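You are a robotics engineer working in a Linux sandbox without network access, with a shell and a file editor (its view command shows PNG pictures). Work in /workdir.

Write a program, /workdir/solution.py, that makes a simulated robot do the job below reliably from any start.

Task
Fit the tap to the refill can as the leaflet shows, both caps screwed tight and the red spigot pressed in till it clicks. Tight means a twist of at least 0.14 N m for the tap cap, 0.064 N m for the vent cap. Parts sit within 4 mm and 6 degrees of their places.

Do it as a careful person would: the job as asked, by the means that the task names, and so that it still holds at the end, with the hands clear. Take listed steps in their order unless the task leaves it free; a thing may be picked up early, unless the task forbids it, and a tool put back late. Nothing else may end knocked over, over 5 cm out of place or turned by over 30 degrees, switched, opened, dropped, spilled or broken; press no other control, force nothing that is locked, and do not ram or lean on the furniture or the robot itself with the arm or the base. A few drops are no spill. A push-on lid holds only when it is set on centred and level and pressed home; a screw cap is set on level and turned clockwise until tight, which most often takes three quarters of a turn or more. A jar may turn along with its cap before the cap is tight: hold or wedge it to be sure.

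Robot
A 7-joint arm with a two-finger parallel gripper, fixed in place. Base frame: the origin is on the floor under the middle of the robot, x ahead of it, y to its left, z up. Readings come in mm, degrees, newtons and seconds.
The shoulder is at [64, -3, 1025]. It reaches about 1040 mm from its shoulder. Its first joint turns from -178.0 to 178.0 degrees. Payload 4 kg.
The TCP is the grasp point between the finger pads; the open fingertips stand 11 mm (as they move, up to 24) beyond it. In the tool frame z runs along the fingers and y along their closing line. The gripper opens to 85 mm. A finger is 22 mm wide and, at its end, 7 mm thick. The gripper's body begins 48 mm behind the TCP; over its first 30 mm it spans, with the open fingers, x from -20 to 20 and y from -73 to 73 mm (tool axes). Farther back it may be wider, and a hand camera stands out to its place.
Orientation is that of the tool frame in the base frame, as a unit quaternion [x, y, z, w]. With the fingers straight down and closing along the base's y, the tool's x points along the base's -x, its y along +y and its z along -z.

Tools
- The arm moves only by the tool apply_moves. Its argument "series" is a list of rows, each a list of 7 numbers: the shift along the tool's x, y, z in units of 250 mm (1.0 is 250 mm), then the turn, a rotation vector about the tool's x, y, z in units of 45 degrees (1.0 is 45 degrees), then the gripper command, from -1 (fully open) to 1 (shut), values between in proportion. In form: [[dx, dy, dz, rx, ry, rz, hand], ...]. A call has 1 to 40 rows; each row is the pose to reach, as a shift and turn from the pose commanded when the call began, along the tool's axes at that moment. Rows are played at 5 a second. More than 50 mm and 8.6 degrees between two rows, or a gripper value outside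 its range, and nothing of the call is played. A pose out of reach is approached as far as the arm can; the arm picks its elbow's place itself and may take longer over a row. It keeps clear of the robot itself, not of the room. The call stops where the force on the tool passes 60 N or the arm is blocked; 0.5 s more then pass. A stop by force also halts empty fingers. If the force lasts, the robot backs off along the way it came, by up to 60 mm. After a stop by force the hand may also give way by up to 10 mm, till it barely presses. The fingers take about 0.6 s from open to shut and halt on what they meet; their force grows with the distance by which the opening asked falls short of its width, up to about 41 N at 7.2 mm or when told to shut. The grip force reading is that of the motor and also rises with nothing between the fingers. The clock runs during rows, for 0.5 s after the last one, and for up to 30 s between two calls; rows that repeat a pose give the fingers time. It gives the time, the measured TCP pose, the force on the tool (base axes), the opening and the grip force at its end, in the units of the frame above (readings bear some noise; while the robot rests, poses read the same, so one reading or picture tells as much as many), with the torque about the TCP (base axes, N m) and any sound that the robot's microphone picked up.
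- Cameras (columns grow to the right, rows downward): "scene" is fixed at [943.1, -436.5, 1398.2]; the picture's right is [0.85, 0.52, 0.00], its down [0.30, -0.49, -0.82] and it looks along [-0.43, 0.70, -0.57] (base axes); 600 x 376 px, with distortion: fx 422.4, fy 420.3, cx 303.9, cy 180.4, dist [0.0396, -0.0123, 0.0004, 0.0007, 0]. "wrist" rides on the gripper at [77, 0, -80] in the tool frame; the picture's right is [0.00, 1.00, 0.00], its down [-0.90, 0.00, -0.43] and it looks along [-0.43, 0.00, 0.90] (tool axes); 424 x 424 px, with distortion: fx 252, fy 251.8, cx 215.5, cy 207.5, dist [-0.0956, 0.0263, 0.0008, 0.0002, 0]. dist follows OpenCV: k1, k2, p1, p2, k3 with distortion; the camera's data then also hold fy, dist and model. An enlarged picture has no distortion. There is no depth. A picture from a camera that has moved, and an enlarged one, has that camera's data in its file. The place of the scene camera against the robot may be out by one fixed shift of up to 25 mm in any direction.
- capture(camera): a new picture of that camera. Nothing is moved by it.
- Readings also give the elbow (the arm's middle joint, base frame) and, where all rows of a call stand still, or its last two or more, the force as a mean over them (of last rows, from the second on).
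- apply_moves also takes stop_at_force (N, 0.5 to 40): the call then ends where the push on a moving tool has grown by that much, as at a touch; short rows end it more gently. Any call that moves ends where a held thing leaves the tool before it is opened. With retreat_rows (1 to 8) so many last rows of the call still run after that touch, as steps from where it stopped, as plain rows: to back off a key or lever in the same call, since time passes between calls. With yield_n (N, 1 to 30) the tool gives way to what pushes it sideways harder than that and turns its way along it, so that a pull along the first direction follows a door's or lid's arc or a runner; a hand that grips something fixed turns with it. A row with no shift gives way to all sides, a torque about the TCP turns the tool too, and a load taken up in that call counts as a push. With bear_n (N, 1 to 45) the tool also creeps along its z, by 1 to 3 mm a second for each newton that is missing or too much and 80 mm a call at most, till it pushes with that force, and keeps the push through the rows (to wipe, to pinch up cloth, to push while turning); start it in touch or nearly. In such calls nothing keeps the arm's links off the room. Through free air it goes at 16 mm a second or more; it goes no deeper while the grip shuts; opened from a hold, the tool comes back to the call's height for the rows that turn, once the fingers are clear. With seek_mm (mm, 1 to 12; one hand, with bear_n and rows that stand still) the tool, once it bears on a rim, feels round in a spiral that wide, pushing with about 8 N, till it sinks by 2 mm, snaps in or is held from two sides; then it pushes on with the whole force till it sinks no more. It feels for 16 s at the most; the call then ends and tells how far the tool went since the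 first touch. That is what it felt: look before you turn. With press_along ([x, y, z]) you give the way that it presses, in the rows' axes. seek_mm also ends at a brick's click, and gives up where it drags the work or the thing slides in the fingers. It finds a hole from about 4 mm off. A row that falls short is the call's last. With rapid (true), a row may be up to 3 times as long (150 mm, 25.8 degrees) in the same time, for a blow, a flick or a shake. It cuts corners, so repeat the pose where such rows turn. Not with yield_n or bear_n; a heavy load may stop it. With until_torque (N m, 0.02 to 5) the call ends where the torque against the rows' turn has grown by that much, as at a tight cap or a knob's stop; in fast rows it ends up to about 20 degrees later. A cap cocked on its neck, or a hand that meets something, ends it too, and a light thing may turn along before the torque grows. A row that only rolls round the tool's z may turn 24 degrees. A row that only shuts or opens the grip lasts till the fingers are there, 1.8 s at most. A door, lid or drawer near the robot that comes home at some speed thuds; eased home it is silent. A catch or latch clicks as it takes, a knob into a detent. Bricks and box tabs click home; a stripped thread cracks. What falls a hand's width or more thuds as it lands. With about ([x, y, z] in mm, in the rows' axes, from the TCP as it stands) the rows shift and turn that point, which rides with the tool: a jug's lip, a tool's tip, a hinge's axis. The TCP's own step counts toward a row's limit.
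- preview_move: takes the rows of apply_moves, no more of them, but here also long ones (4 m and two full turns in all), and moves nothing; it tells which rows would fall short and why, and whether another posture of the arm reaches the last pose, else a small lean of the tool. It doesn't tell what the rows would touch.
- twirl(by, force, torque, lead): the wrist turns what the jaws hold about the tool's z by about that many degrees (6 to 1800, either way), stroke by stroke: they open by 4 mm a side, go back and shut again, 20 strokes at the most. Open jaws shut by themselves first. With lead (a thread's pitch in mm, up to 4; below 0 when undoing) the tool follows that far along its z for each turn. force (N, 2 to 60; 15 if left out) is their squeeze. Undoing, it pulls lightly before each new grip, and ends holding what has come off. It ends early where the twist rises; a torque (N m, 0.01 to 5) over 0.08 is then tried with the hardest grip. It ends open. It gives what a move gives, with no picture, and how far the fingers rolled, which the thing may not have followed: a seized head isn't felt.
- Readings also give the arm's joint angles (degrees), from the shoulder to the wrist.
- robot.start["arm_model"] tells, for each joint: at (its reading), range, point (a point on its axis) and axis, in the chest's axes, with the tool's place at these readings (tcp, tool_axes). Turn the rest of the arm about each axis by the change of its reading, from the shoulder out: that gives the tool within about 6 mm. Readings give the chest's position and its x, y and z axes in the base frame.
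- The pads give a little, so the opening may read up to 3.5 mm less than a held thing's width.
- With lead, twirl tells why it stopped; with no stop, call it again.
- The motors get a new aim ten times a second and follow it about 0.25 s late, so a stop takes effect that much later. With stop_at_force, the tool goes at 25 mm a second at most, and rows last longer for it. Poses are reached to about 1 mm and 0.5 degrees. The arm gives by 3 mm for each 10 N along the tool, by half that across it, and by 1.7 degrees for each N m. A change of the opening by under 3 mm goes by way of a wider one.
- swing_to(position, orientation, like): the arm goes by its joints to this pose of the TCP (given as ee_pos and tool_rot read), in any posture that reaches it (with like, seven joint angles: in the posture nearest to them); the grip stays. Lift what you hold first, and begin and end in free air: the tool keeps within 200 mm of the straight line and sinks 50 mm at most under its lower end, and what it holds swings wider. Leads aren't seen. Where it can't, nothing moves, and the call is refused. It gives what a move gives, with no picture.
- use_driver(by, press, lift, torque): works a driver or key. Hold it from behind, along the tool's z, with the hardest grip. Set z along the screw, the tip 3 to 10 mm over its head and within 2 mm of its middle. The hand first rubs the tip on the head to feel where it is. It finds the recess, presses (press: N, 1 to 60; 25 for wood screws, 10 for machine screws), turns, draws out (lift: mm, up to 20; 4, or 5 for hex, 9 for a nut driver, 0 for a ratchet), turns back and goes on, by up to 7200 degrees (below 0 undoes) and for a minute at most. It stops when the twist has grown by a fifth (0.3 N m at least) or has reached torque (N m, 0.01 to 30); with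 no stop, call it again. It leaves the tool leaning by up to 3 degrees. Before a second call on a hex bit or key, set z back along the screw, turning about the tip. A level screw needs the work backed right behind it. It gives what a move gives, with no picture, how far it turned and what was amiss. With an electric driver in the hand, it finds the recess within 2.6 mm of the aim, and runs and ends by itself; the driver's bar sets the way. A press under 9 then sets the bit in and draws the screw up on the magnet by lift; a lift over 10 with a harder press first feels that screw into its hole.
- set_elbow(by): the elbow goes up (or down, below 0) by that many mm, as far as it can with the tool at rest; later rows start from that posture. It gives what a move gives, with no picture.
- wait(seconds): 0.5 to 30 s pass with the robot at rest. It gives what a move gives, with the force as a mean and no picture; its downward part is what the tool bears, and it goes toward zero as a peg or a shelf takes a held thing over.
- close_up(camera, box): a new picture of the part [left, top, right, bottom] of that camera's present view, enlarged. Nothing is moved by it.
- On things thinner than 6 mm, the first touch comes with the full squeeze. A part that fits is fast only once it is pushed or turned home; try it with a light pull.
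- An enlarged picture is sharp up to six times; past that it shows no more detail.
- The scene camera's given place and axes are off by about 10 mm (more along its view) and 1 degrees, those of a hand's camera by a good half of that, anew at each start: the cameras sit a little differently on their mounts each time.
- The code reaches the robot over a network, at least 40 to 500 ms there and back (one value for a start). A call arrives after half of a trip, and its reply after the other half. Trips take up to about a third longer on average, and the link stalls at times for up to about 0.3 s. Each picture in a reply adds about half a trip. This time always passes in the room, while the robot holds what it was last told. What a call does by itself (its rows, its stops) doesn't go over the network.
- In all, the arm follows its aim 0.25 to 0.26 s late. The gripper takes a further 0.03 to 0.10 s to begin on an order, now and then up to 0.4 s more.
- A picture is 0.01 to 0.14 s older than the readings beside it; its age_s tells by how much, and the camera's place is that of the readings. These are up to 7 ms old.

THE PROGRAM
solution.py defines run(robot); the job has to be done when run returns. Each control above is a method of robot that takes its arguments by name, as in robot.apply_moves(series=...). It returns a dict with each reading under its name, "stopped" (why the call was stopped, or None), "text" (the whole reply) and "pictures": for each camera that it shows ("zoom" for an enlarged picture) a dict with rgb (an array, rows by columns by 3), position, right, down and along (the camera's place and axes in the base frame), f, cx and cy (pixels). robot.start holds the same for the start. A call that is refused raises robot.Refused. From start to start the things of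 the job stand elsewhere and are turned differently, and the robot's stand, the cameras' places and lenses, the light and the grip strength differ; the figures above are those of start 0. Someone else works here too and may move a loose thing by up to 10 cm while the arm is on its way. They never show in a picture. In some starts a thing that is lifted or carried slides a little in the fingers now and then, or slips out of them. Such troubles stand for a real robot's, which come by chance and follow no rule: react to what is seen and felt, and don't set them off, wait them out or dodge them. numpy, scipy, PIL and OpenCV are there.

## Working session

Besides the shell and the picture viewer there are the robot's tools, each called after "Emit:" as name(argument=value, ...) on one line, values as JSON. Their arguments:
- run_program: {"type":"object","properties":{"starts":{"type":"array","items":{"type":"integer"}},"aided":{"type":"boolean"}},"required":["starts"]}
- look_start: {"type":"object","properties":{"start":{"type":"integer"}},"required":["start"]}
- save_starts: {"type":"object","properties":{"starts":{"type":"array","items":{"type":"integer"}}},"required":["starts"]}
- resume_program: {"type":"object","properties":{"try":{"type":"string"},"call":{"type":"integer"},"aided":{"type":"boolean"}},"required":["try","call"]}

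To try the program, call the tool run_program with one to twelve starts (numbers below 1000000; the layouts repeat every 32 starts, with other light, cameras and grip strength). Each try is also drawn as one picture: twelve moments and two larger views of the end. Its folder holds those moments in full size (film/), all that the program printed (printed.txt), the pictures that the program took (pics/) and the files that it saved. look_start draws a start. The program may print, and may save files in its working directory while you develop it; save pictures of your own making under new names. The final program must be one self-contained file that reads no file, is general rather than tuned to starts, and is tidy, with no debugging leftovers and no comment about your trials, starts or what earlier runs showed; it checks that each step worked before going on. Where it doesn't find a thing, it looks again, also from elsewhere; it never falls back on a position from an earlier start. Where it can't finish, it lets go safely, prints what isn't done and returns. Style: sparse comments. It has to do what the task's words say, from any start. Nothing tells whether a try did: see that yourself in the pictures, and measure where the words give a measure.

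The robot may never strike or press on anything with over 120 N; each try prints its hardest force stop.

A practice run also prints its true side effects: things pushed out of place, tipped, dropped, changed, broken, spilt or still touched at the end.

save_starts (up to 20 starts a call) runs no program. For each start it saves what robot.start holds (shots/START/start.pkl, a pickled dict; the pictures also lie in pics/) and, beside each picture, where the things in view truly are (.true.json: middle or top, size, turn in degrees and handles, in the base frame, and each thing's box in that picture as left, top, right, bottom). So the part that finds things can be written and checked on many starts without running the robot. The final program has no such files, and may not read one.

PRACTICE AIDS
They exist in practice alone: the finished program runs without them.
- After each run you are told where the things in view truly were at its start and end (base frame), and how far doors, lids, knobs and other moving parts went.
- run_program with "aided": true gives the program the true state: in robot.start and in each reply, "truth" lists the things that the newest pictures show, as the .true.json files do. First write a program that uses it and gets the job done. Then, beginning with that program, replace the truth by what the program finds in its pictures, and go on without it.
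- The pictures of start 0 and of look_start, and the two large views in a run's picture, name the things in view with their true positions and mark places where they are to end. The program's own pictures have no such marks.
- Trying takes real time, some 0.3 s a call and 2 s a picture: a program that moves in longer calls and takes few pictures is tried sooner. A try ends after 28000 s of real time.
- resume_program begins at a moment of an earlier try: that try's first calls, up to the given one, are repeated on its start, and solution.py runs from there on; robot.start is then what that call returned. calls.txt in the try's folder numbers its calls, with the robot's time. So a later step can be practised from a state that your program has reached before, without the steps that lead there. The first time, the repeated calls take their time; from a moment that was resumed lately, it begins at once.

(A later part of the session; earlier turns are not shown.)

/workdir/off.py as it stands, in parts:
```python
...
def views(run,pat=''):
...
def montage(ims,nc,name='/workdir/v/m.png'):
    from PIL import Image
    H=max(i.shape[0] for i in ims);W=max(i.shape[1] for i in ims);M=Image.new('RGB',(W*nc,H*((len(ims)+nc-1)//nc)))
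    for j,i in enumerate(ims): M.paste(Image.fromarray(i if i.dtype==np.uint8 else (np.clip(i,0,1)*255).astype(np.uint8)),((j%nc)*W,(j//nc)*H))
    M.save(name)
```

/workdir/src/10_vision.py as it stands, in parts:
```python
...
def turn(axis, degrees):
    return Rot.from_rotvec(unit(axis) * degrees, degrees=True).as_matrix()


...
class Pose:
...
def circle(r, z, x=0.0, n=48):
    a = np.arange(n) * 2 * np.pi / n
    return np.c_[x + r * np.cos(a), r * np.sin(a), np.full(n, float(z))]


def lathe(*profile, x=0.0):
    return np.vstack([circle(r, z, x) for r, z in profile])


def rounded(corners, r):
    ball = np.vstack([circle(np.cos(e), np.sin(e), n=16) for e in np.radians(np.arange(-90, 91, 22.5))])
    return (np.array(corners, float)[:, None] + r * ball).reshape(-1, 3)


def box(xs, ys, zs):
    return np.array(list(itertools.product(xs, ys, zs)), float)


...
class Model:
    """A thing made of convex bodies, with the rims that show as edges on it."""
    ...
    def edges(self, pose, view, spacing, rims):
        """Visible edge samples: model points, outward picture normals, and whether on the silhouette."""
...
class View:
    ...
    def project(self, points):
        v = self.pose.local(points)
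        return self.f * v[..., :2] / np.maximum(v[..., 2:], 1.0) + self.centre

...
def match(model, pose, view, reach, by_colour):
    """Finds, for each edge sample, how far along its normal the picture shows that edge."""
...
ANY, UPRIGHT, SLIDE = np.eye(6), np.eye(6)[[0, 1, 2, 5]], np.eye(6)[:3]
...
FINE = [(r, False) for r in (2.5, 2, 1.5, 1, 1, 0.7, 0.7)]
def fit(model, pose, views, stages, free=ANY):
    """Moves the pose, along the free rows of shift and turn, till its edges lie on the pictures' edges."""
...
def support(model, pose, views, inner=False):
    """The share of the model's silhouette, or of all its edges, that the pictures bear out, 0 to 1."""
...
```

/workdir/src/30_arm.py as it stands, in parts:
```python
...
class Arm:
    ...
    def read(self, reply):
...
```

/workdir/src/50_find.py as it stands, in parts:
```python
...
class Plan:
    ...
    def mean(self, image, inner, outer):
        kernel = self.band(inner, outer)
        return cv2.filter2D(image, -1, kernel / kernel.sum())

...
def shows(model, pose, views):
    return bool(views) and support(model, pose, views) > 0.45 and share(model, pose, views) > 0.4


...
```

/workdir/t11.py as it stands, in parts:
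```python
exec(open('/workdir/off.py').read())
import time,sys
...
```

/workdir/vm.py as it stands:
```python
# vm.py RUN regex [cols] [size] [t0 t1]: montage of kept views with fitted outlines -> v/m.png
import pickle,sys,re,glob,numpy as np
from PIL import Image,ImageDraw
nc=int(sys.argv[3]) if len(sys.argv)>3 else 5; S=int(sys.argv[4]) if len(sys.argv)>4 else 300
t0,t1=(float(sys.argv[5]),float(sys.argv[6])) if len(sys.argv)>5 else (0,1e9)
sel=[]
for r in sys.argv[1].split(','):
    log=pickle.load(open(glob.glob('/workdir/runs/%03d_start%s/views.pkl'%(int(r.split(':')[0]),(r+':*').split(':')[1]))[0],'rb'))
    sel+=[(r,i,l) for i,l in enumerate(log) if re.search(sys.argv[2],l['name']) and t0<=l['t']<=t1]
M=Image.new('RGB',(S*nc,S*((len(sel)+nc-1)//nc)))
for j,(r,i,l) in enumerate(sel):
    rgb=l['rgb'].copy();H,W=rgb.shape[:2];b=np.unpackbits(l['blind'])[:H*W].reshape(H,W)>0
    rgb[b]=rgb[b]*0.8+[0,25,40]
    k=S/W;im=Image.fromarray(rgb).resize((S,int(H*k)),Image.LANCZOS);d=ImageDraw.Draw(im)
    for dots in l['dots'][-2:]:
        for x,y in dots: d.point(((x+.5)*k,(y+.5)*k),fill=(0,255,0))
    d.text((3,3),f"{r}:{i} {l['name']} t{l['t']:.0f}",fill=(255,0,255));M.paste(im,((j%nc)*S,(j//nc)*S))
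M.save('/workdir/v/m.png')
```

View /workdir/v/m.png

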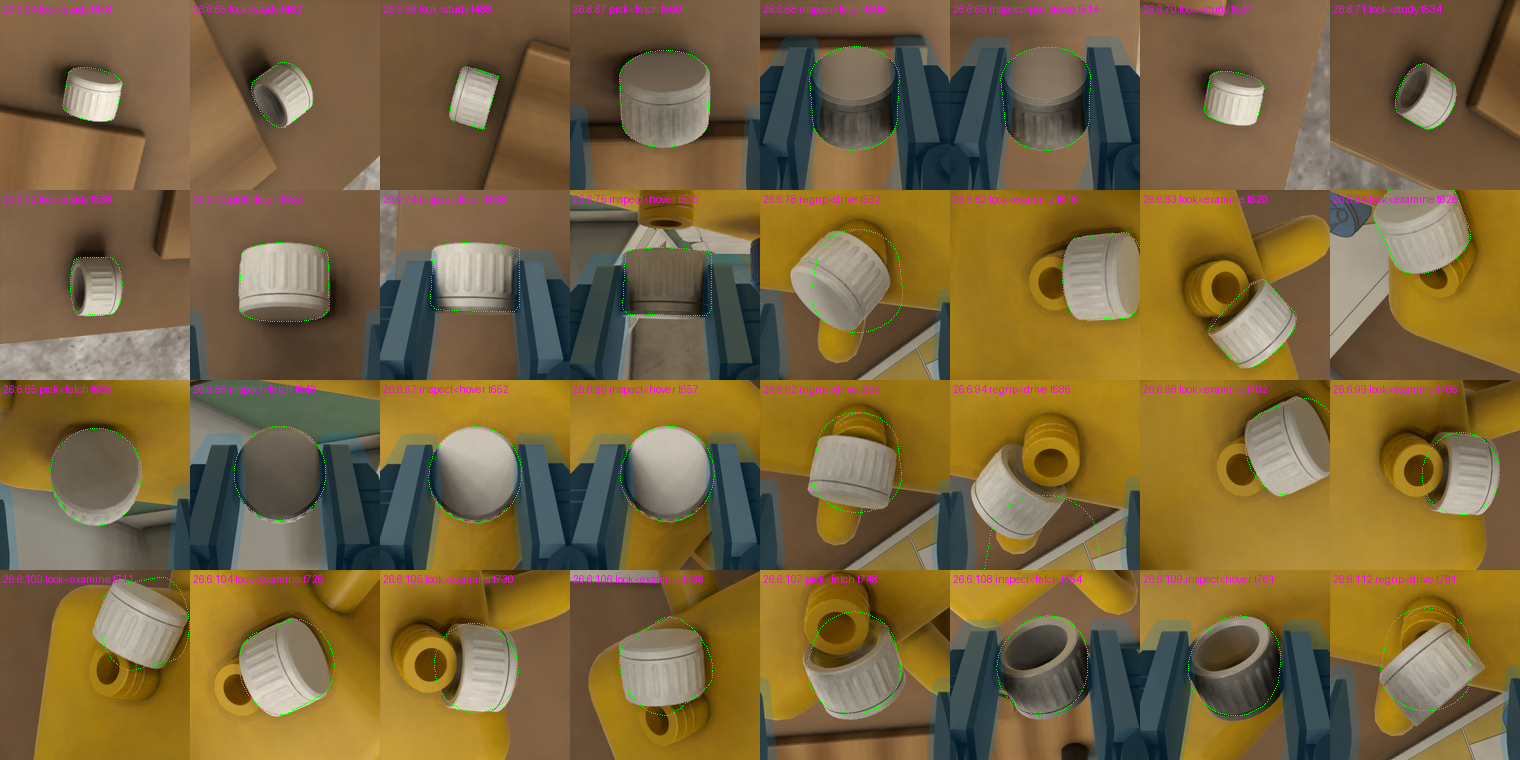

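```bash
cd /workdir && awk -F'[][]' '$2>=600 && $2<=1260' runs/026_start7/notes.txt | grep -v "travel\|carry \|candidate\|holds\|target" | cut -c1-150 | sed 's/  */ /g; s/recognise spigot/rec/'; python3 vm.py 26:7 'study|pick|inspect|examine' 10 150 640 1260; cp v/m.png v/a.png;  python3 vm.py 26:7,26:40 'study' 6 200 215 265
```

```text
[602] rec [707.46 144.57 770.57] tilt 0.6 yaw -23 sup 0.94 ov 0.88 sh 0.89
[602] pick spigot lean 21 w 7 tool lean 21 roll -60
[614] hover [-0.19 -0.1 0. ] 0.97 0.96
[617] gripped 8.2 39.5 [-0.11 -0.05 0.1 ]
[620] in hand [ 0.29 0.68 -0.34] [-0.19 0.02 1.44] 1.0 1.0 0.94 8.2
[629] !! ['follow', 'carry'] stopped in row 10: the held thing left the tool; the commanded pose is now the measured on 
[657] rec [696.32 186.92 770.73] tilt 0.1 yaw 168 sup 0.95 ov 0.96 sh 0.97
[657] pick spigot lean 21 w 7 tool lean 21 roll -49
[667] hover [-0.09 -0.41 0. ] 0.96 0.97
[670] gripped 8.1 40.2 [ 0.22 0.06 -0.25]
[673] in hand [ 0.35 0.98 -0.38] [ 0.57 -0.89 0.48] 1.0 1.0 0.93 8.1
[688] in hand [-0.02 -0.66 0.44] [ 2.24 -2.4 1.33] 1.0 1.0 0.91 8.1
[690] in hand [-0.08 0.29 0.3 ] [ 0.68 0.56 -1.12] 1.0 1.0 0.9 8.1
[694] lowered [-0.69 -0.32 24.83] 0.8 [-1.3 0.3 1.2] False
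[695] press 15 [-1.85 -0.17 24.45] [-2.92 -2.83 10.61] 
[697] press 25 [-2.25 0.02 24.55] [-4.7 -5.22 22.15] 
[699] press 35 [-3.8 0.49 24.02] [-6.88 -8.02 32.08] 
[720] examine spigot [ 1.44 0.56 178.14] tilt 3.3 yaw -0.6 0.39 0.0
[732] rec [533.92 525.71 839.8 ] tilt 79.9 yaw 27 sup 0.66 ov 0.0 sh 0.0
[777] rec [546.03 485.67 896.58] tilt 78.4 yaw 48 sup 0.92 ov 0.87 sh 0.87
[777] pick spigot lean 54 w 32 tool lean 25 roll 102
[808] hover [-0.14 0.31 0. ] 1.0 0.9
[811] gripped 24.5 1.6 [-0.17 0.11 0.17]
[823] rec [548.82 509.86 897.01] tilt 78.9 yaw 109 sup 0.87 ov 0.92 sh 0.93
[823] pick spigot lean 90 w 42 tool lean 16 roll 38
[850] hover [-0.19 -0.21 0. ] 0.9 0.96
[853] gripped 42.2 34.4 [-0.05 -0.24 0.19]
[856] in hand [ 0.96 1.03 -0.94] [-2.52 -4.06 -1.93] 0.99 0.99 0.94 42.2
[856] put down [585.13 243.65 748.67] 82 tool lean 17
[864] in hand [ 0.36 -0.02 -0.43] [ 0.1 -1.52 0.28] 0.98 0.98 0.94 42.2
[871] lowered [-3.75 -2.28 -1.63] 0.3 [-0.2 -0.5 0.3] False
[887] rec [569.29 255.12 751.84] tilt 79.9 yaw 79 sup 0.91 ov 0.96 sh 0.97
[887] pick spigot lean 72 w 32 tool lean 8 roll 98
[914] hover [ 0.09 -0.2 0. ] 0.99 0.97
[917] gripped 35.7 39.5 [-0.11 0.08 -0.08]
[920] in hand [-4.33 2.19 3.92] [-1.45 -3.1 2.57] 0.81 0.77 0.93 35.7
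[932] !! ['follow', 'carry'] stopped in row 30: the held thing left the tool; the commanded pose is now the measured on {'heard': 'thud'}
[960] rec [601.66 378.77 752.13] tilt 79.4 yaw -26 sup 0.84 ov 0.91 sh 0.92
[960] pick spigot lean 81 w 32 tool lean 3 roll -1
[987] hover [0.23 0.09 0. ] 0.98 0.96
[990] gripped 24.5 1.2 [ 0.19 -0.29 1.08]
[1005] rec [591.08 404.33 751.88] tilt 79.6 yaw 87 sup 0.88 ov 0.95 sh 0.96
[1040] rec [591.17 404.3 752.17] tilt 79.3 yaw 87 sup 0.88 ov 0.93 sh 0.94
[1040] pick spigot lean 90 w 42 tool lean 16 roll -78
[1070] hover [-0.05 0.05 0. ] 0.94 0.92
[1073] gripped 42.2 32.3 [0.06 0.03 0.05]
[1076] in hand [ 0.56 -0.11 -0.45] [ 0.19 -1.22 -0.06] 0.99 0.99 0.89 42.2
[1076] put down [579.96 239.68 747.55] 79 tool lean 16
[1086] in hand [ 0.72 0.02 -0.79] [-0.2 0.48 0.04] 0.98 0.98 0.84 42.2
[1092] lowered [-0.29 1.4 0.3 ] 0.1 [-0.9 -0.4 -0.5] False
[1106] rec [567.59 257.26 752.05] tilt 79.4 yaw -3 sup 0.9 ov 0.91 sh 0.92
[1106] pick spigot lean 72 w 32 tool lean 8 roll -101
[1141] hover [-0.06 -0.24 0. ] 0.84 0.92
[1145] gripped 24.8 2.1 [-0.04 0.12 -0.02]
[1160] rec [574.47 257.94 751.97] tilt 80.1 yaw 179 sup 0.88 ov 0.94 sh 0.95
[1160] pick spigot lean 72 w 32 tool lean 8 roll -100
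[1186] hover [ 0.09 -0.31 0. ] 0.86 0.92
[1190] !! ['grip', 'pick'] stopped in row 3: the held thing left the tool; the commanded pose is now the measured one 
[1190] gripped 23.9 0.1 [ 0.01 0. -0.02]
[1206] rec [574.22 249.29 755.09] tilt 68.5 yaw 129 sup 0.88 ov 0.95 sh 0.97
[1206] pick spigot lean 28 w 7 tool lean 41 roll -132
[1232] hover [ 0.12 -0.38 0. ] 0.91 0.98
[1236] gripped 8.2 40.6 [ 0.07 0.09 -0.11]
[1238] in hand [ 0.68 0.31 -0.03] [-1.41 0.36 1.03] 0.98 0.89 0.92 8.2
[1253] in hand [-0.02 -0.07 -0.03] [ 0.59 0.53 -0.51] 1.0 0.92 0.82 8.2
[1258] !! ['line', 'lower'] stopped in row 14: the force on the tool changed by as much as was asked; the commanded po {'heard': 'snap'}
[1258] lowered [-0.89 0.08 0.95] 0.7 [ 0.1 -0.7 -0.7] False
[1260] press 15 [0.38 0.44 0.91] [-3.82 -5.4 10.93] snap
```

View /workdir/v/a.png

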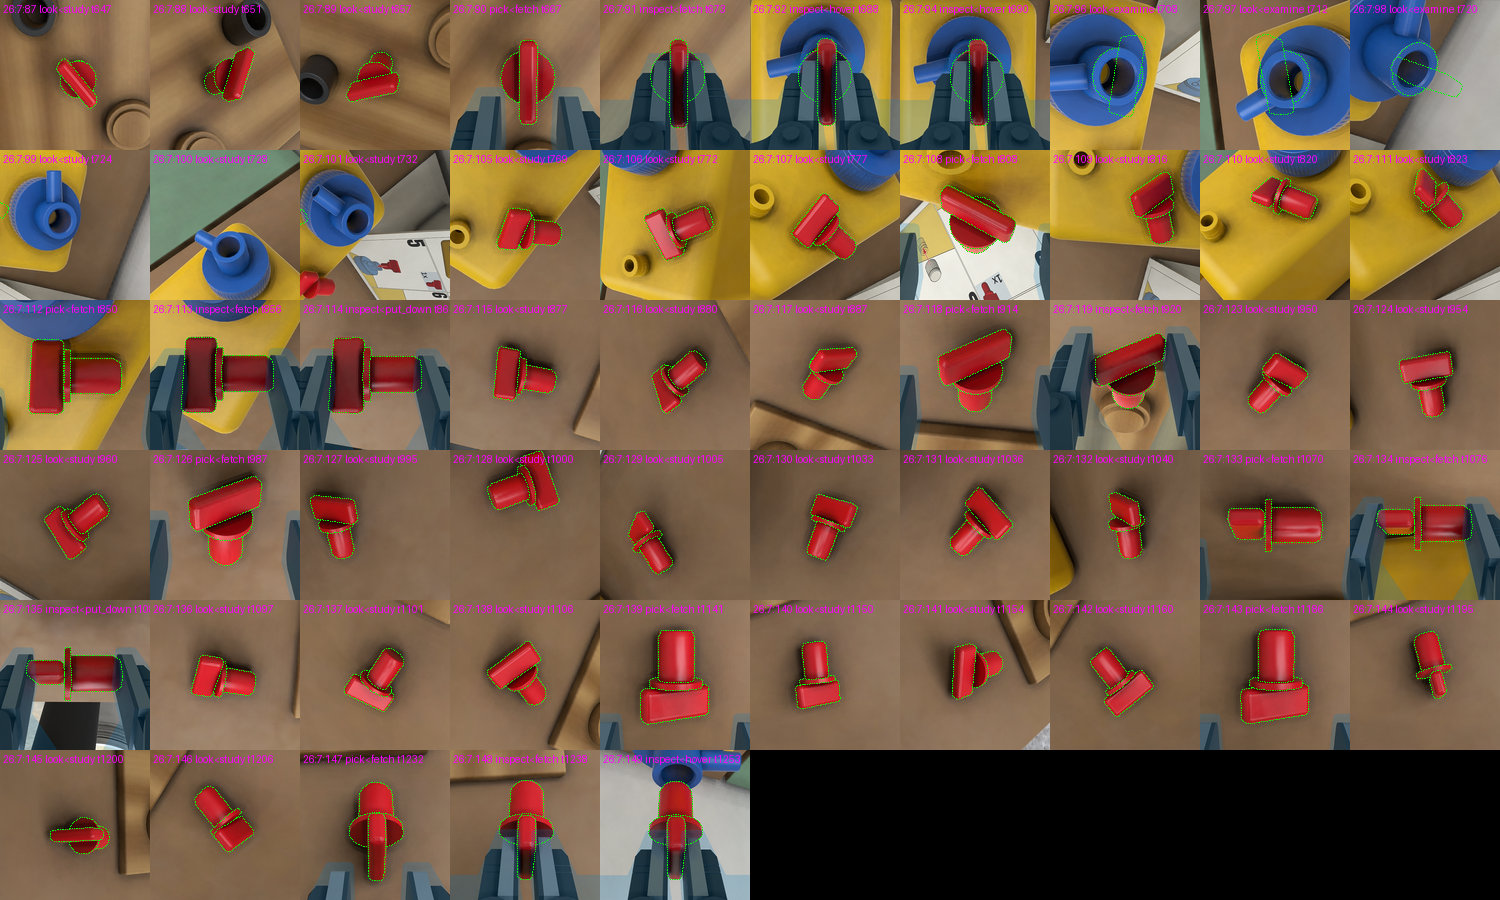

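View /workdir/v/m.png

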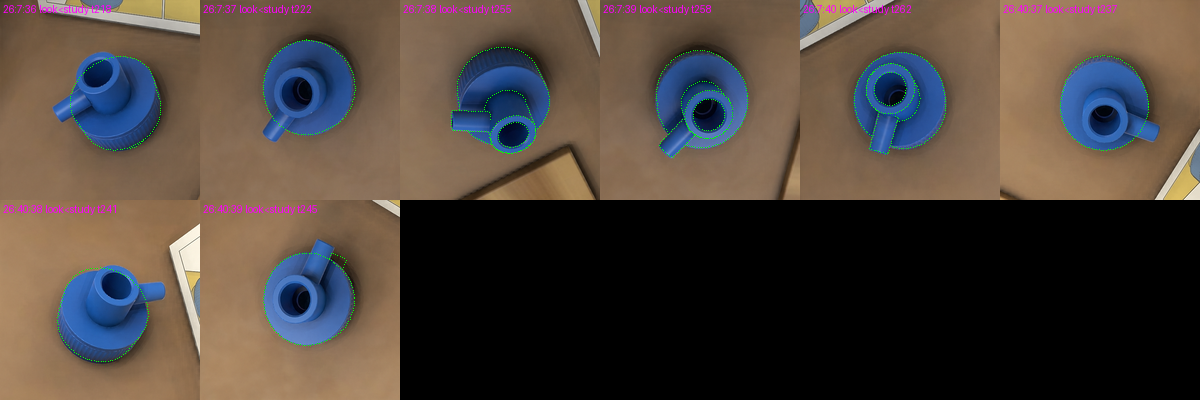

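```bash
cd /workdir
python3 - <<'E'
import glob,re,collections,numpy as np
ex=collections.defaultdict(list);lo=collections.defaultdict(list);rg=collections.defaultdict(list);rc=collections.defaultdict(list);hv=collections.defaultdict(list)
for d in sorted(glob.glob('runs/02[4-6]_start*')):
    part=None;put=False
    for l in open(d+'/notes.txt'):
        l=re.sub(r' +',' ',l.strip());t,_,b=l.partition(' ');w=b.split();n=[float(x) for x in re.findall(r'-?\d+\.?\d*(?:e-?\d+)?',b)]
        if not w: continue
        if w[0]=='pick': part=w[1];put=False
        if w[0]=='put': put=True
        if w[0]=='examine': ex[w[1]].append(n[5])
        if w[0]=='lowered' and not put: lo[part].append(n[2])
        if w[0]=='regrip': rg[part].append(n[5])
        if w[0]=='recognise': rc[w[1]].append(n[5])
        if w[0]=='hover': hv[part].append(n[3])
for name,D in (('examine',ex),('lowered',lo),('regrip',rg),('rec',rc),('hover',hv)):
    for k,v in D.items(): print(name,k,len(v),np.round(sorted(v),1 if name=='lowered' else 2).tolist() if name=='lowered' else (np.round(sorted(v)[:12],2).tolist(),np.median(v)))
E
cat dims.py | head -40
```

```text
examine strainer 33 ([0.79, 0.79, 0.84, 0.85, 0.88, 0.89, 0.89, 0.9, 0.91, 0.92, 0.92, 0.92], np.float64(0.95))
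examine sealing 29 ([0.68, 0.72, 0.77, 0.79, 0.8, 0.81, 0.91, 0.92, 0.92, 0.93, 0.94, 0.94], np.float64(0.97))
examine tap 17 ([0.69, 0.71, 0.71, 0.75, 0.75, 0.77, 0.77, 0.78, 0.8, 0.82, 0.82, 0.82], np.float64(0.8))
examine spigot 17 ([0.39, 0.88, 0.91, 0.93, 0.95, 0.95, 0.96, 0.96, 0.96, 0.96, 0.97, 0.97], np.float64(0.96))
examine vent 16 ([0.39, 0.54, 0.61, 0.81, 0.91, 0.94, 0.94, 0.95, 0.95, 0.97, 0.98, 0.99], np.float64(0.95))
lowered strainer 19 [1.0, 1.7, 1.9, 2.4, 2.4, 2.4, 2.5, 2.5, 2.6, 2.7, 2.9, 2.9, 3.2, 3.6, 4.0, 4.1, 4.9, 7.1, 9.7]
lowered sealing 17 [-1.9, -1.8, -0.8, -0.6, 0.6, 0.8, 0.8, 0.9, 1.0, 1.6, 1.9, 2.0, 2.1, 2.2, 2.2, 2.4, 12.9]
lowered tap 16 [-0.8, -0.5, -0.4, -0.3, -0.3, -0.2, -0.2, -0.2, -0.1, 0.2, 0.4, 0.4, 0.5, 0.9, 1.0, 7.9]
lowered spigot 17 [-0.1, -0.0, 0.1, 0.5, 0.5, 0.7, 0.9, 1.0, 1.1, 1.1, 1.3, 1.4, 1.8, 2.1, 2.7, 3.4, 24.8]
lowered vent 15 [-0.5, -0.3, -0.2, -0.2, -0.2, -0.0, 0.3, 0.3, 0.3, 0.4, 0.4, 0.9, 6.7, 11.6, 12.3]
regrip tap 59 ([0.53, 0.63, 0.66, 0.69, 0.71, 0.72, 0.73, 0.73, 0.73, 0.73, 0.73, 0.74], np.float64(0.83))
regrip vent 55 ([0.4, 0.47, 0.5, 0.5, 0.55, 0.56, 0.62, 0.62, 0.65, 0.69, 0.69, 0.75], np.float64(0.96))
rec strainer 28 ([0.07, 0.22, 0.68, 0.73, 0.73, 0.77, 0.77, 0.84, 0.88, 0.91, 0.91, 0.91], np.float64(0.925))
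rec sealing 19 ([0.47, 0.67, 0.76, 0.82, 0.84, 0.85, 0.86, 0.88, 0.92, 0.93, 0.95, 0.95], np.float64(0.93))
rec tap 24 ([0.14, 0.58, 0.63, 0.65, 0.66, 0.68, 0.69, 0.7, 0.71, 0.71, 0.71, 0.72], np.float64(0.725))
rec spigot 31 ([0.0, 0.18, 0.66, 0.75, 0.75, 0.8, 0.84, 0.85, 0.87, 0.88, 0.88, 0.88], np.float64(0.91))
rec vent 54 ([0.03, 0.15, 0.19, 0.22, 0.26, 0.29, 0.3, 0.31, 0.31, 0.31, 0.32, 0.34], np.float64(0.6599999999999999))
hover strainer 25 ([0.0, 0.05, 0.65, 0.73, 0.74, 0.84, 0.9, 0.94, 0.95, 0.95, 0.97, 0.97], np.float64(0.98))
hover sealing 18 ([0.67, 0.71, 0.77, 0.81, 0.83, 0.85, 0.88, 0.91, 0.91, 0.98, 0.99, 0.99], np.float64(0.9450000000000001))
hover tap 20 ([0.05, 0.1, 0.52, 0.55, 0.65, 0.74, 0.74, 0.75, 0.76, 0.8, 0.8, 0.8], np.float64(0.8))
hover spigot 27 ([0.0, 0.04, 0.84, 0.86, 0.88, 0.9, 0.9, 0.91, 0.94, 0.95, 0.95, 0.95], np.float64(0.96))
hover vent 29 ([0.61, 0.86, 0.86, 0.87, 0.87, 0.88, 0.89, 0.89, 0.91, 0.92, 0.98, 0.98], np.float64(0.99))
import pickle,sys,time
exec(open('src/10_vision.py').read())
from PIL import Image
np.set_printoptions(precision=2,suppress=True,linewidth=200)
def B_strainer(d): return [lathe((d['rb'],0),(d['r'],d['zc']),(d['r'],d['zf'])),lathe((d['rf'],d['zf']),(d['rf'],d['zt'])),lathe((d['rc'],d['zt']),(d['rc'],d['h']))],[circle(d['rf'],d['zt']),circle(d['rc'],d['h']),circle(d['ri'],d['h'])]
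def B_ring(d): return [lathe((d['r'],0),(d['r'],d['h']))],[circle(d['ri'],d['h'])]
def spout(d): return lathe((d['rs'],d['rt']-1),(d['rs'],d['ls']))@turn(X,90).T+Z*d['zs']
def B_cap(d): return [lathe((d['r'],0),(d['r'],d['zb']-d['c']),(d['r']-d['c'],d['zb'])),lathe((d['rt'],d['zb']),(d['rt'],d['h'])),spout(d)],[circle(d['ri'],d['h'])]
def B_spigot(d):
    c=d['c'];return [lathe((d['rb'],0),(d['r'],d['zc']),(d['r'],d['zf'])),lathe((d['rf'],d['zf']),(d['rf'],d['zt'])),rounded(box((c-d['l'],d['l']-c),(c-d['w'],d['w']-c),(d['zw']+c,d['h']-c)),c)],[]
def B_vent(d): return [lathe((d['r'],0),(d['r'],d['h']-d['c']),(d['r']-d['c'],d['h']))],[]
def B_can(d):
    c=d['c'];hx=d['hx'];rh=d['rh']
    return [rounded(box((d['x0']+c,d['x1']-c),(c-d['w'],d['w']-c),(c,d['zb']-c)),c),lathe((d['rn'],d['zb']),(d['rn'],d['h'])),lathe((d['rv'],d['zb']),(d['rv'],d['hv']),x=d['xv']),
      rounded([(d['x1'],0,d['h0']),(hx-d['hc'],0,d['h0']),(hx,0,d['h0']+d['hc']),(hx,0,d['h1']-d['hc']),(hx-d['hc'],0,d['h1']),(d['x1'],0,d['h1'])],rh)],[circle(d['rn'],d['h']),circle(d['ri'],d['h']),circle(d['rv'],d['hv'],d['xv']),circle(d['rvi'],d['hv'],d['xv'])]
D={'strainer cup':('white',B_strainer,dict(rb=14,r=18,zc=4,zf=35,rf=23.5,zt=37,rc=16.5,h=41,ri=13.8)),
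'sealing ring':('black',B_ring,dict(r=23.5,h=4,ri=18)),
'tap cap':('blue',B_cap,dict(r=28.3,zb=24,c=.6,rt=13,h=50,ri=9,rs=5.5,ls=34,zs=37)),
'tap spigot':('red',B_spigot,dict(rb=7,r=8.5,zc=2,zf=22,rf=12.5,zt=25,l=18,w=4,zw=25,h=42,c=2)),
'vent cap':('white',B_vent,dict(r=12.5,h=17,c=1)),
'refill can':('yellow',B_can,dict(x0=-43,x1=125,w=56,zb=146,c=12,rn=23.8,h=167,ri=20,xv=96,rv=8.5,hv=163,rvi=4.5,hx=163,rh=9,h0=45,h1=122,hc=8))}
def overlay(model,pose,v):
    im=v.rgb.copy(); P,n,o=model.edges(pose,v,5,True)
    for (x,y),q in zip(v.project(pose(P)),o):
        if 0<=x<im.shape[1]-1 and 0<=y<im.shape[0]-1: im[int(round(y)),int(round(x))]=(0,255,0) if q else (255,0,255); im[int(round(y)),int(round(x))-1]=(0,255,0) if q else (255,0,255)
    return im
def montage(ims,nc,name='v/m.png'):
    H,W=ims[0].shape[:2];M=Image.new('RGB',(W*nc,H*((len(ims)+nc-1)//nc)))
    for j,i in enumerate(ims): M.paste(Image.fromarray(i),((j%nc)*W,(j//nc)*H))
    M.save(name)
def undist(p):
    if 'dist' not in p: return p
    K=np.array([[p['f'],0,p['cx']-.5],[0,p['fy'],p['cy']-.5],[0,0,1]]);K2=K.copy();K2[1,1]=p['f']
    return dict(p,rgb=cv2.undistort(p['rgb'],K,np.array(p['dist']),None,K2))
def load(path):
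    log,T=pickle.load(open(path,'rb'))
    vs=[View(undist(l[1])) for l in log if l[0][0]=='v' and l[0][1].isdigit()]
    for v in vs: v.blind[245:,:140]=True;v.blind[245:,295:]=True;v.blind[390:]=True
    m=calibrate(vs+[View(l[1]) for l in log if l[0].startswith('can')])
    return log,T,m
```

```bash
cd /workdir && cat > t14.py <<'E'
exec(open('/workdir/off.py').read())
note=lambda *a:None
def B(d): return Model('blue',[lathe((d['rb'],0),(d['r'],d['cb']),(d['r'],d['zb']-d['c']),(d['r']-d['cr'],d['zb'])),lathe((d['rt'],d['zb']),(d['rt2'],d['h'])),lathe((d['rs'],12.5),(d['rs2'],d['ls']))@turn(X,90).T+Z*d['zs']],[circle(8.8,d['h']),circle(d['rt2'],d['h'])])
d=dict(rb=27.9,cb=1,r=28,zb=24,c=1.5,cr=.3,rt=13.4,rt2=13.4,h=50,rs=5.7,rs2=5.7,ls=34,zs=37.4)
S=[]
for run in '26:36 26:13 26:15 26:7 25:2 25:10'.split():
    vs=views(run,'look<(study|locate|examine)');g=collections.defaultdict(list)
    for v in vs:
        for m in v.marks[-1:]:
            if m[0]=='tap cap' and m[2][2,2]>.95: g[tuple(m[1])+tuple(m[2].ravel())].append(v)
    for k,v in g.items():
        if len(v)==3: S.append([Pose(k[:3],np.array(k[3:]).reshape(3,3)),v])
print(len(S))
def cost(d,refit=False):
    m=B(d);c=[]
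    for s in S:
        if refit: s[0]=fit(m,s[0],s[1],FINE[-4:])
        for v in s[1]:
            r=match(m,s[0],v,1.5,False);c.append(np.log1p((r['miss']/.3)**2).mean())
    return np.mean(c)
best=cost(d,True);print(best,np.mean([support(B(d),*s) for s in S]))
for step in (.6,.6,.3,.3,.15):
    for k in d:
        for sgn in (1,-1):
            while 1:
                e=dict(d);e[k]+=sgn*step
                if min(e.values())<=0: break
                c=cost(e)
                if c<best-1e-3: best,d=c,e
                else: break
    best=cost(d,True);print(round(best,3),round(np.mean([support(B(d),*s) for s in S]),2),{k:round(v,1) for k,v in d.items()},flush=True)
m=B(d);ims=[]
for s in S[:6:2]:
    v=s[1][0];im=cv2.resize(v.rgb,None,fx=1.2,fy=1.2)
    for x,y in v.project(s[0](m.edges(s[0],v,9,True)[0])): cv2.circle(im,(int((x+.5)*1.2),int((y+.5)*1.2)),0,(0,255,0))
    ims.append(im)
montage(ims,3)
E
time python3 t14.py
```

```text
14
0.7509037256701966 0.6568226203662564
0.488 0.92 {'rb': 27.9, 'cb': 1, 'r': 28.6, 'zb': 24, 'c': 2.1, 'cr': 0.3, 'rt': 13.4, 'rt2': 13.4, 'h': 50, 'rs': 6.3, 'rs2': 5.7, 'ls': 34, 'zs': 37.4}
0.487 0.92 {'rb': 27.9, 'cb': 1, 'r': 28.6, 'zb': 24, 'c': 2.1, 'cr': 0.3, 'rt': 13.4, 'rt2': 13.4, 'h': 50, 'rs': 6.3, 'rs2': 5.7, 'ls': 34, 'zs': 37.4}
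0.468 0.93 {'rb': 27.9, 'cb': 1, 'r': 28.6, 'zb': 24.3, 'c': 2.1, 'cr': 0.3, 'rt': 13.4, 'rt2': 13.4, 'h': 50, 'rs': 6.3, 'rs2': 5.4, 'ls': 34.3, 'zs': 37.4}
0.466 0.94 {'rb': 27.9, 'cb': 1.3, 'r': 28.6, 'zb': 24.3, 'c': 2.1, 'cr': 0.3, 'rt': 13.4, 'rt2': 13.4, 'h': 50, 'rs': 6.3, 'rs2': 5.4, 'ls': 34.3, 'zs': 37.4}
0.466 0.94 {'rb': 27.9, 'cb': 1.3, 'r': 28.6, 'zb': 24.3, 'c': 2.1, 'cr': 0.3, 'rt': 13.4, 'rt2': 13.4, 'h': 50, 'rs': 6.3, 'rs2': 5.4, 'ls': 34.3, 'zs': 37.4}
real	0m52.399s
user	0m48.727s
sys	0m1.377s
```

View /workdir/v/m.png

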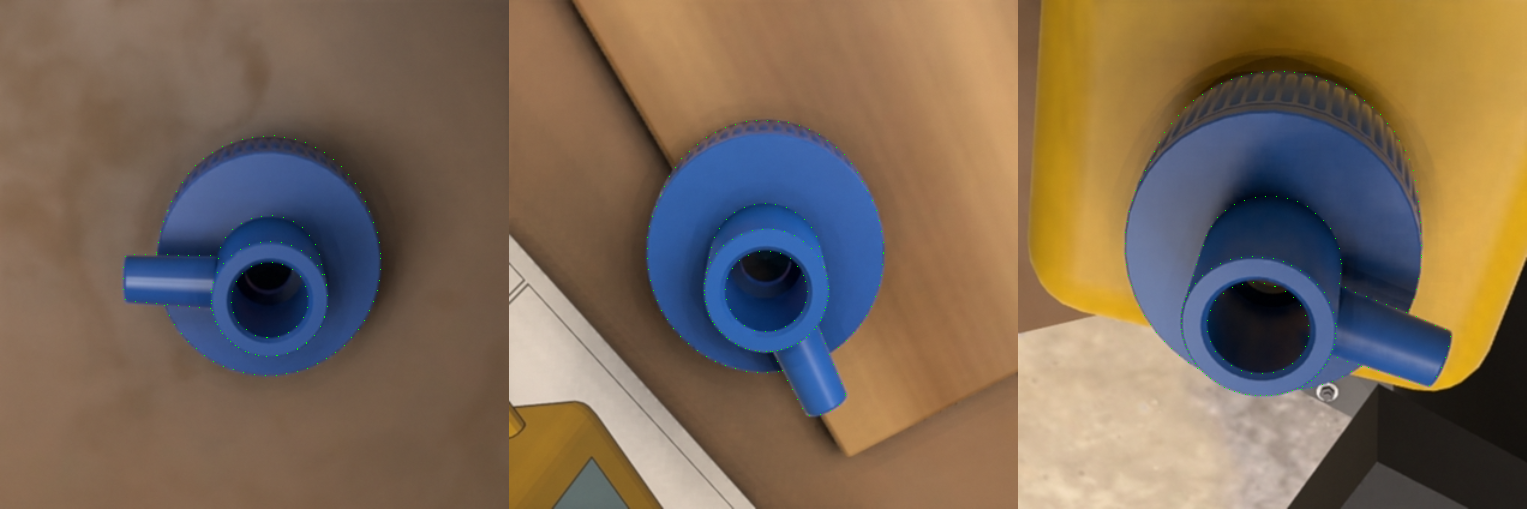

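```bash
cd /workdir && cat > t15.py <<'E'
exec(open('/workdir/off.py').read())
import sys
note=lambda *a:None
def can(d):
    ball=np.vstack([circle(np.cos(e)*d['cz']+d['c']-d['cz'],np.sin(e)*d['cz'],n=24) for e in np.radians(np.arange(-90,91,15))]);c=d['c']
    body=(box((d['x0']+c,d['x1']-c),(c-d['w'],d['w']-c),(d['z0']+d['cz'],d['zb']-d['cz']))[:,None]+ball).reshape(-1,3)
    hx=d['hx']
    return Model('yellow',[body,lathe((d['rn'],145),(d['rn2'],167)),lathe((d['rv'],145),(d['rv2'],d['hv']),x=d['xv']),rounded([(125,0,d['h0']),(hx-d['hc'],0,d['h0']),(hx,0,d['h0']+d['hc']),(hx,0,d['h1']-d['hc']),(hx-d['hc'],0,d['h1']),(125,0,d['h1'])],d['rh'])],
     [circle(d['rn2'],167),circle(d['ri'],167),circle(d['rv2'],d['hv'],d['xv']),circle(d['rvi'],d['hv'],d['xv'])])
def strainer(d): return Model('white',[lathe((d['rb'],d['z0']),(d['r0'],d['zc']),(d['r'],d['zf'])),lathe((d['rf'],d['zf']),(d['rf'],d['zt'])),lathe((d['rc'],d['zt']),(d['rc'],41))],[circle(d['rf'],d['zt']),circle(d['rc'],41),circle(d['ri'],41)])
def vent(d): return Model('white',[lathe((d['rb'],0),(d['r'],d['cb']),(d['r'],d['zc']),(d['rt'],d['h']))])
def ring(d): return Model('black',[lathe((d['rb'],0),(d['r'],1),(d['r'],d['h']-1),(d['rt'],d['h']))],[circle(d['ri'],d['h'])],hole=circle(d['ri'],4))
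def spigot(d):
    c=d['c'];return Model('red',[lathe((d['rb'],0),(d['r'],d['zc']),(d['r2'],d['zf'])),lathe((d['rf'],d['zf']),(d['rf'],d['zt'])),rounded(box((c-d['l'],d['l']-c),(c-d['w'],d['w']-c),(d['zw']+c,d['h']-c)),c)])
ALL={'can':(can,dict(x0=-44.7,x1=124.7,w=57.7,z0=0,zb=145,c=14.5,cz=14.4,rn=23.6,rn2=23.6,ri=19.4,rv=8.4,rv2=8.4,hv=161,xv=95,rvi=4.7,hx=160.7,hc=9.7,h0=45,h1=124.5,rh=8.7)),
'strainer':(strainer,dict(rb=13,z0=0,r0=17.5,zc=4,r=17.5,zf=36.2,rf=23.4,zt=37.7,rc=16.6,ri=13.7)),
'vent cap':(vent,dict(rb=12.4,cb=1,r=12.5,zc=15.4,rt=11,h=17)),'sealing ring':(ring,dict(rb=23.2,r=23.2,rt=23.2,h=4,ri=17.4)),
'spigot':(spigot,dict(rb=6.7,r=8.3,r2=8.3,zc=2.8,zf=23.3,rf=12.4,zt=26,l=17.5,w=3.6,zw=26.4,h=42,c=2.2))}
for name in sys.argv[1:]:
  B,d=ALL[name];S=[]
  for run in ('26:36 26:13 26:15 26:7 26:40 25:2 25:10 25:3 25:8 25:14 24:0 24:1'+(' 24:4 26:6' if name!='can' else '')).split():
    vs=views(run,'look<(study|locate|measure)');g=collections.defaultdict(list)
    for v in vs:
        for m in v.marks[-1:]:
            if m[0]==name: g[tuple(m[1])+tuple(m[2].ravel())].append(v)
    s=[[Pose(k[:3],np.array(k[3:]).reshape(3,3)),v] for k,v in g.items() if len(v)==3]
    S+=[x for x in s if support(B(d),*x)>.65][:1 if name=='can' else 3]
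  def cost(d,refit=False):
    m=B(d);c=[]
    for s in S:
        if refit: s[0]=fit(m,s[0],s[1],FINE[-4:],UPRIGHT if name=='can' else ANY)
        for v in s[1]:
            r=match(m,s[0],v,1.8,False);c.append(np.log1p((r['miss']/.35)**2).mean())
    return np.mean(c)
  best=cost(d,True);print(name,len(S),round(best,3),round(np.mean([support(B(d),*s) for s in S]),2))
  for step in (.6,.3,.3):
    for k in d:
        for sgn in (1,-1):
            for _ in range(8):
                e=dict(d);e[k]+=sgn*step*(3 if k in('z0','hc','h0','c','cz') and name=='can' else 1)
                c=cost(e)
                if c<best-1.5e-3: best,d=c,e
                else: break
    best=cost(d,True)
  print(round(best,3),round(np.mean([support(B(d),*s) for s in S]),2),{k:round(v,1) for k,v in d.items()},flush=True)
E
(timeout 560 python3 t15.py can > /tmp/d1.txt 2>&1 & timeout 560 python3 t15.py strainer 'vent cap' 'sealing ring' spigot > /tmp/d2.txt 2>&1; wait); cat /tmp/d1.txt /tmp/d2.txt
```

```text
can 12 0.788 0.84
0.702 0.89 {'x0': -45.0, 'x1': 124.7, 'w': 57.7, 'z0': 1.8, 'zb': 145, 'c': 16.3, 'cz': 14.4, 'rn': 23.3, 'rn2': 23.6, 'ri': 19.4, 'rv': 8.1, 'rv2': 8.4, 'hv': 161, 'xv': 95, 'rvi': 4.4, 'hx': 160.4, 'hc': 9.7, 'h0': 41.4, 'h1': 125.7, 'rh': 8.7}
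strainer 21 0.456 0.91
0.423 0.93 {'rb': 13.6, 'z0': -0.3, 'r0': 17.5, 'zc': 4, 'r': 18.1, 'zf': 36.8, 'rf': 23.4, 'zt': 37.7, 'rc': 16.6, 'ri': 13.7}
vent cap 18 0.274 0.94
0.277 0.94 {'rb': 12.4, 'cb': 1, 'r': 12.5, 'zc': 15.4, 'rt': 11, 'h': 17}
sealing ring 14 0.568 0.9
0.569 0.9 {'rb': 23.2, 'r': 23.2, 'rt': 23.2, 'h': 4, 'ri': 17.4}
/workdir/t15.py:33: RuntimeWarning: Mean of empty slice.
  r=match(m,s[0],v,1.8,False);c.append(np.log1p((r['miss']/.35)**2).mean())
numpy/_core/_methods.py:144: RuntimeWarning: invalid value encountered in scalar divide
  ret = ret.dtype.type(ret / rcount)
spigot 18 nan 0.89
nan 0.89 {'rb': 6.7, 'r': 8.3, 'r2': 8.3, 'zc': 2.8, 'zf': 23.3, 'rf': 12.4, 'zt': 26, 'l': 17.5, 'w': 3.6, 'zw': 26.4, 'h': 42, 'c': 2.2}
```

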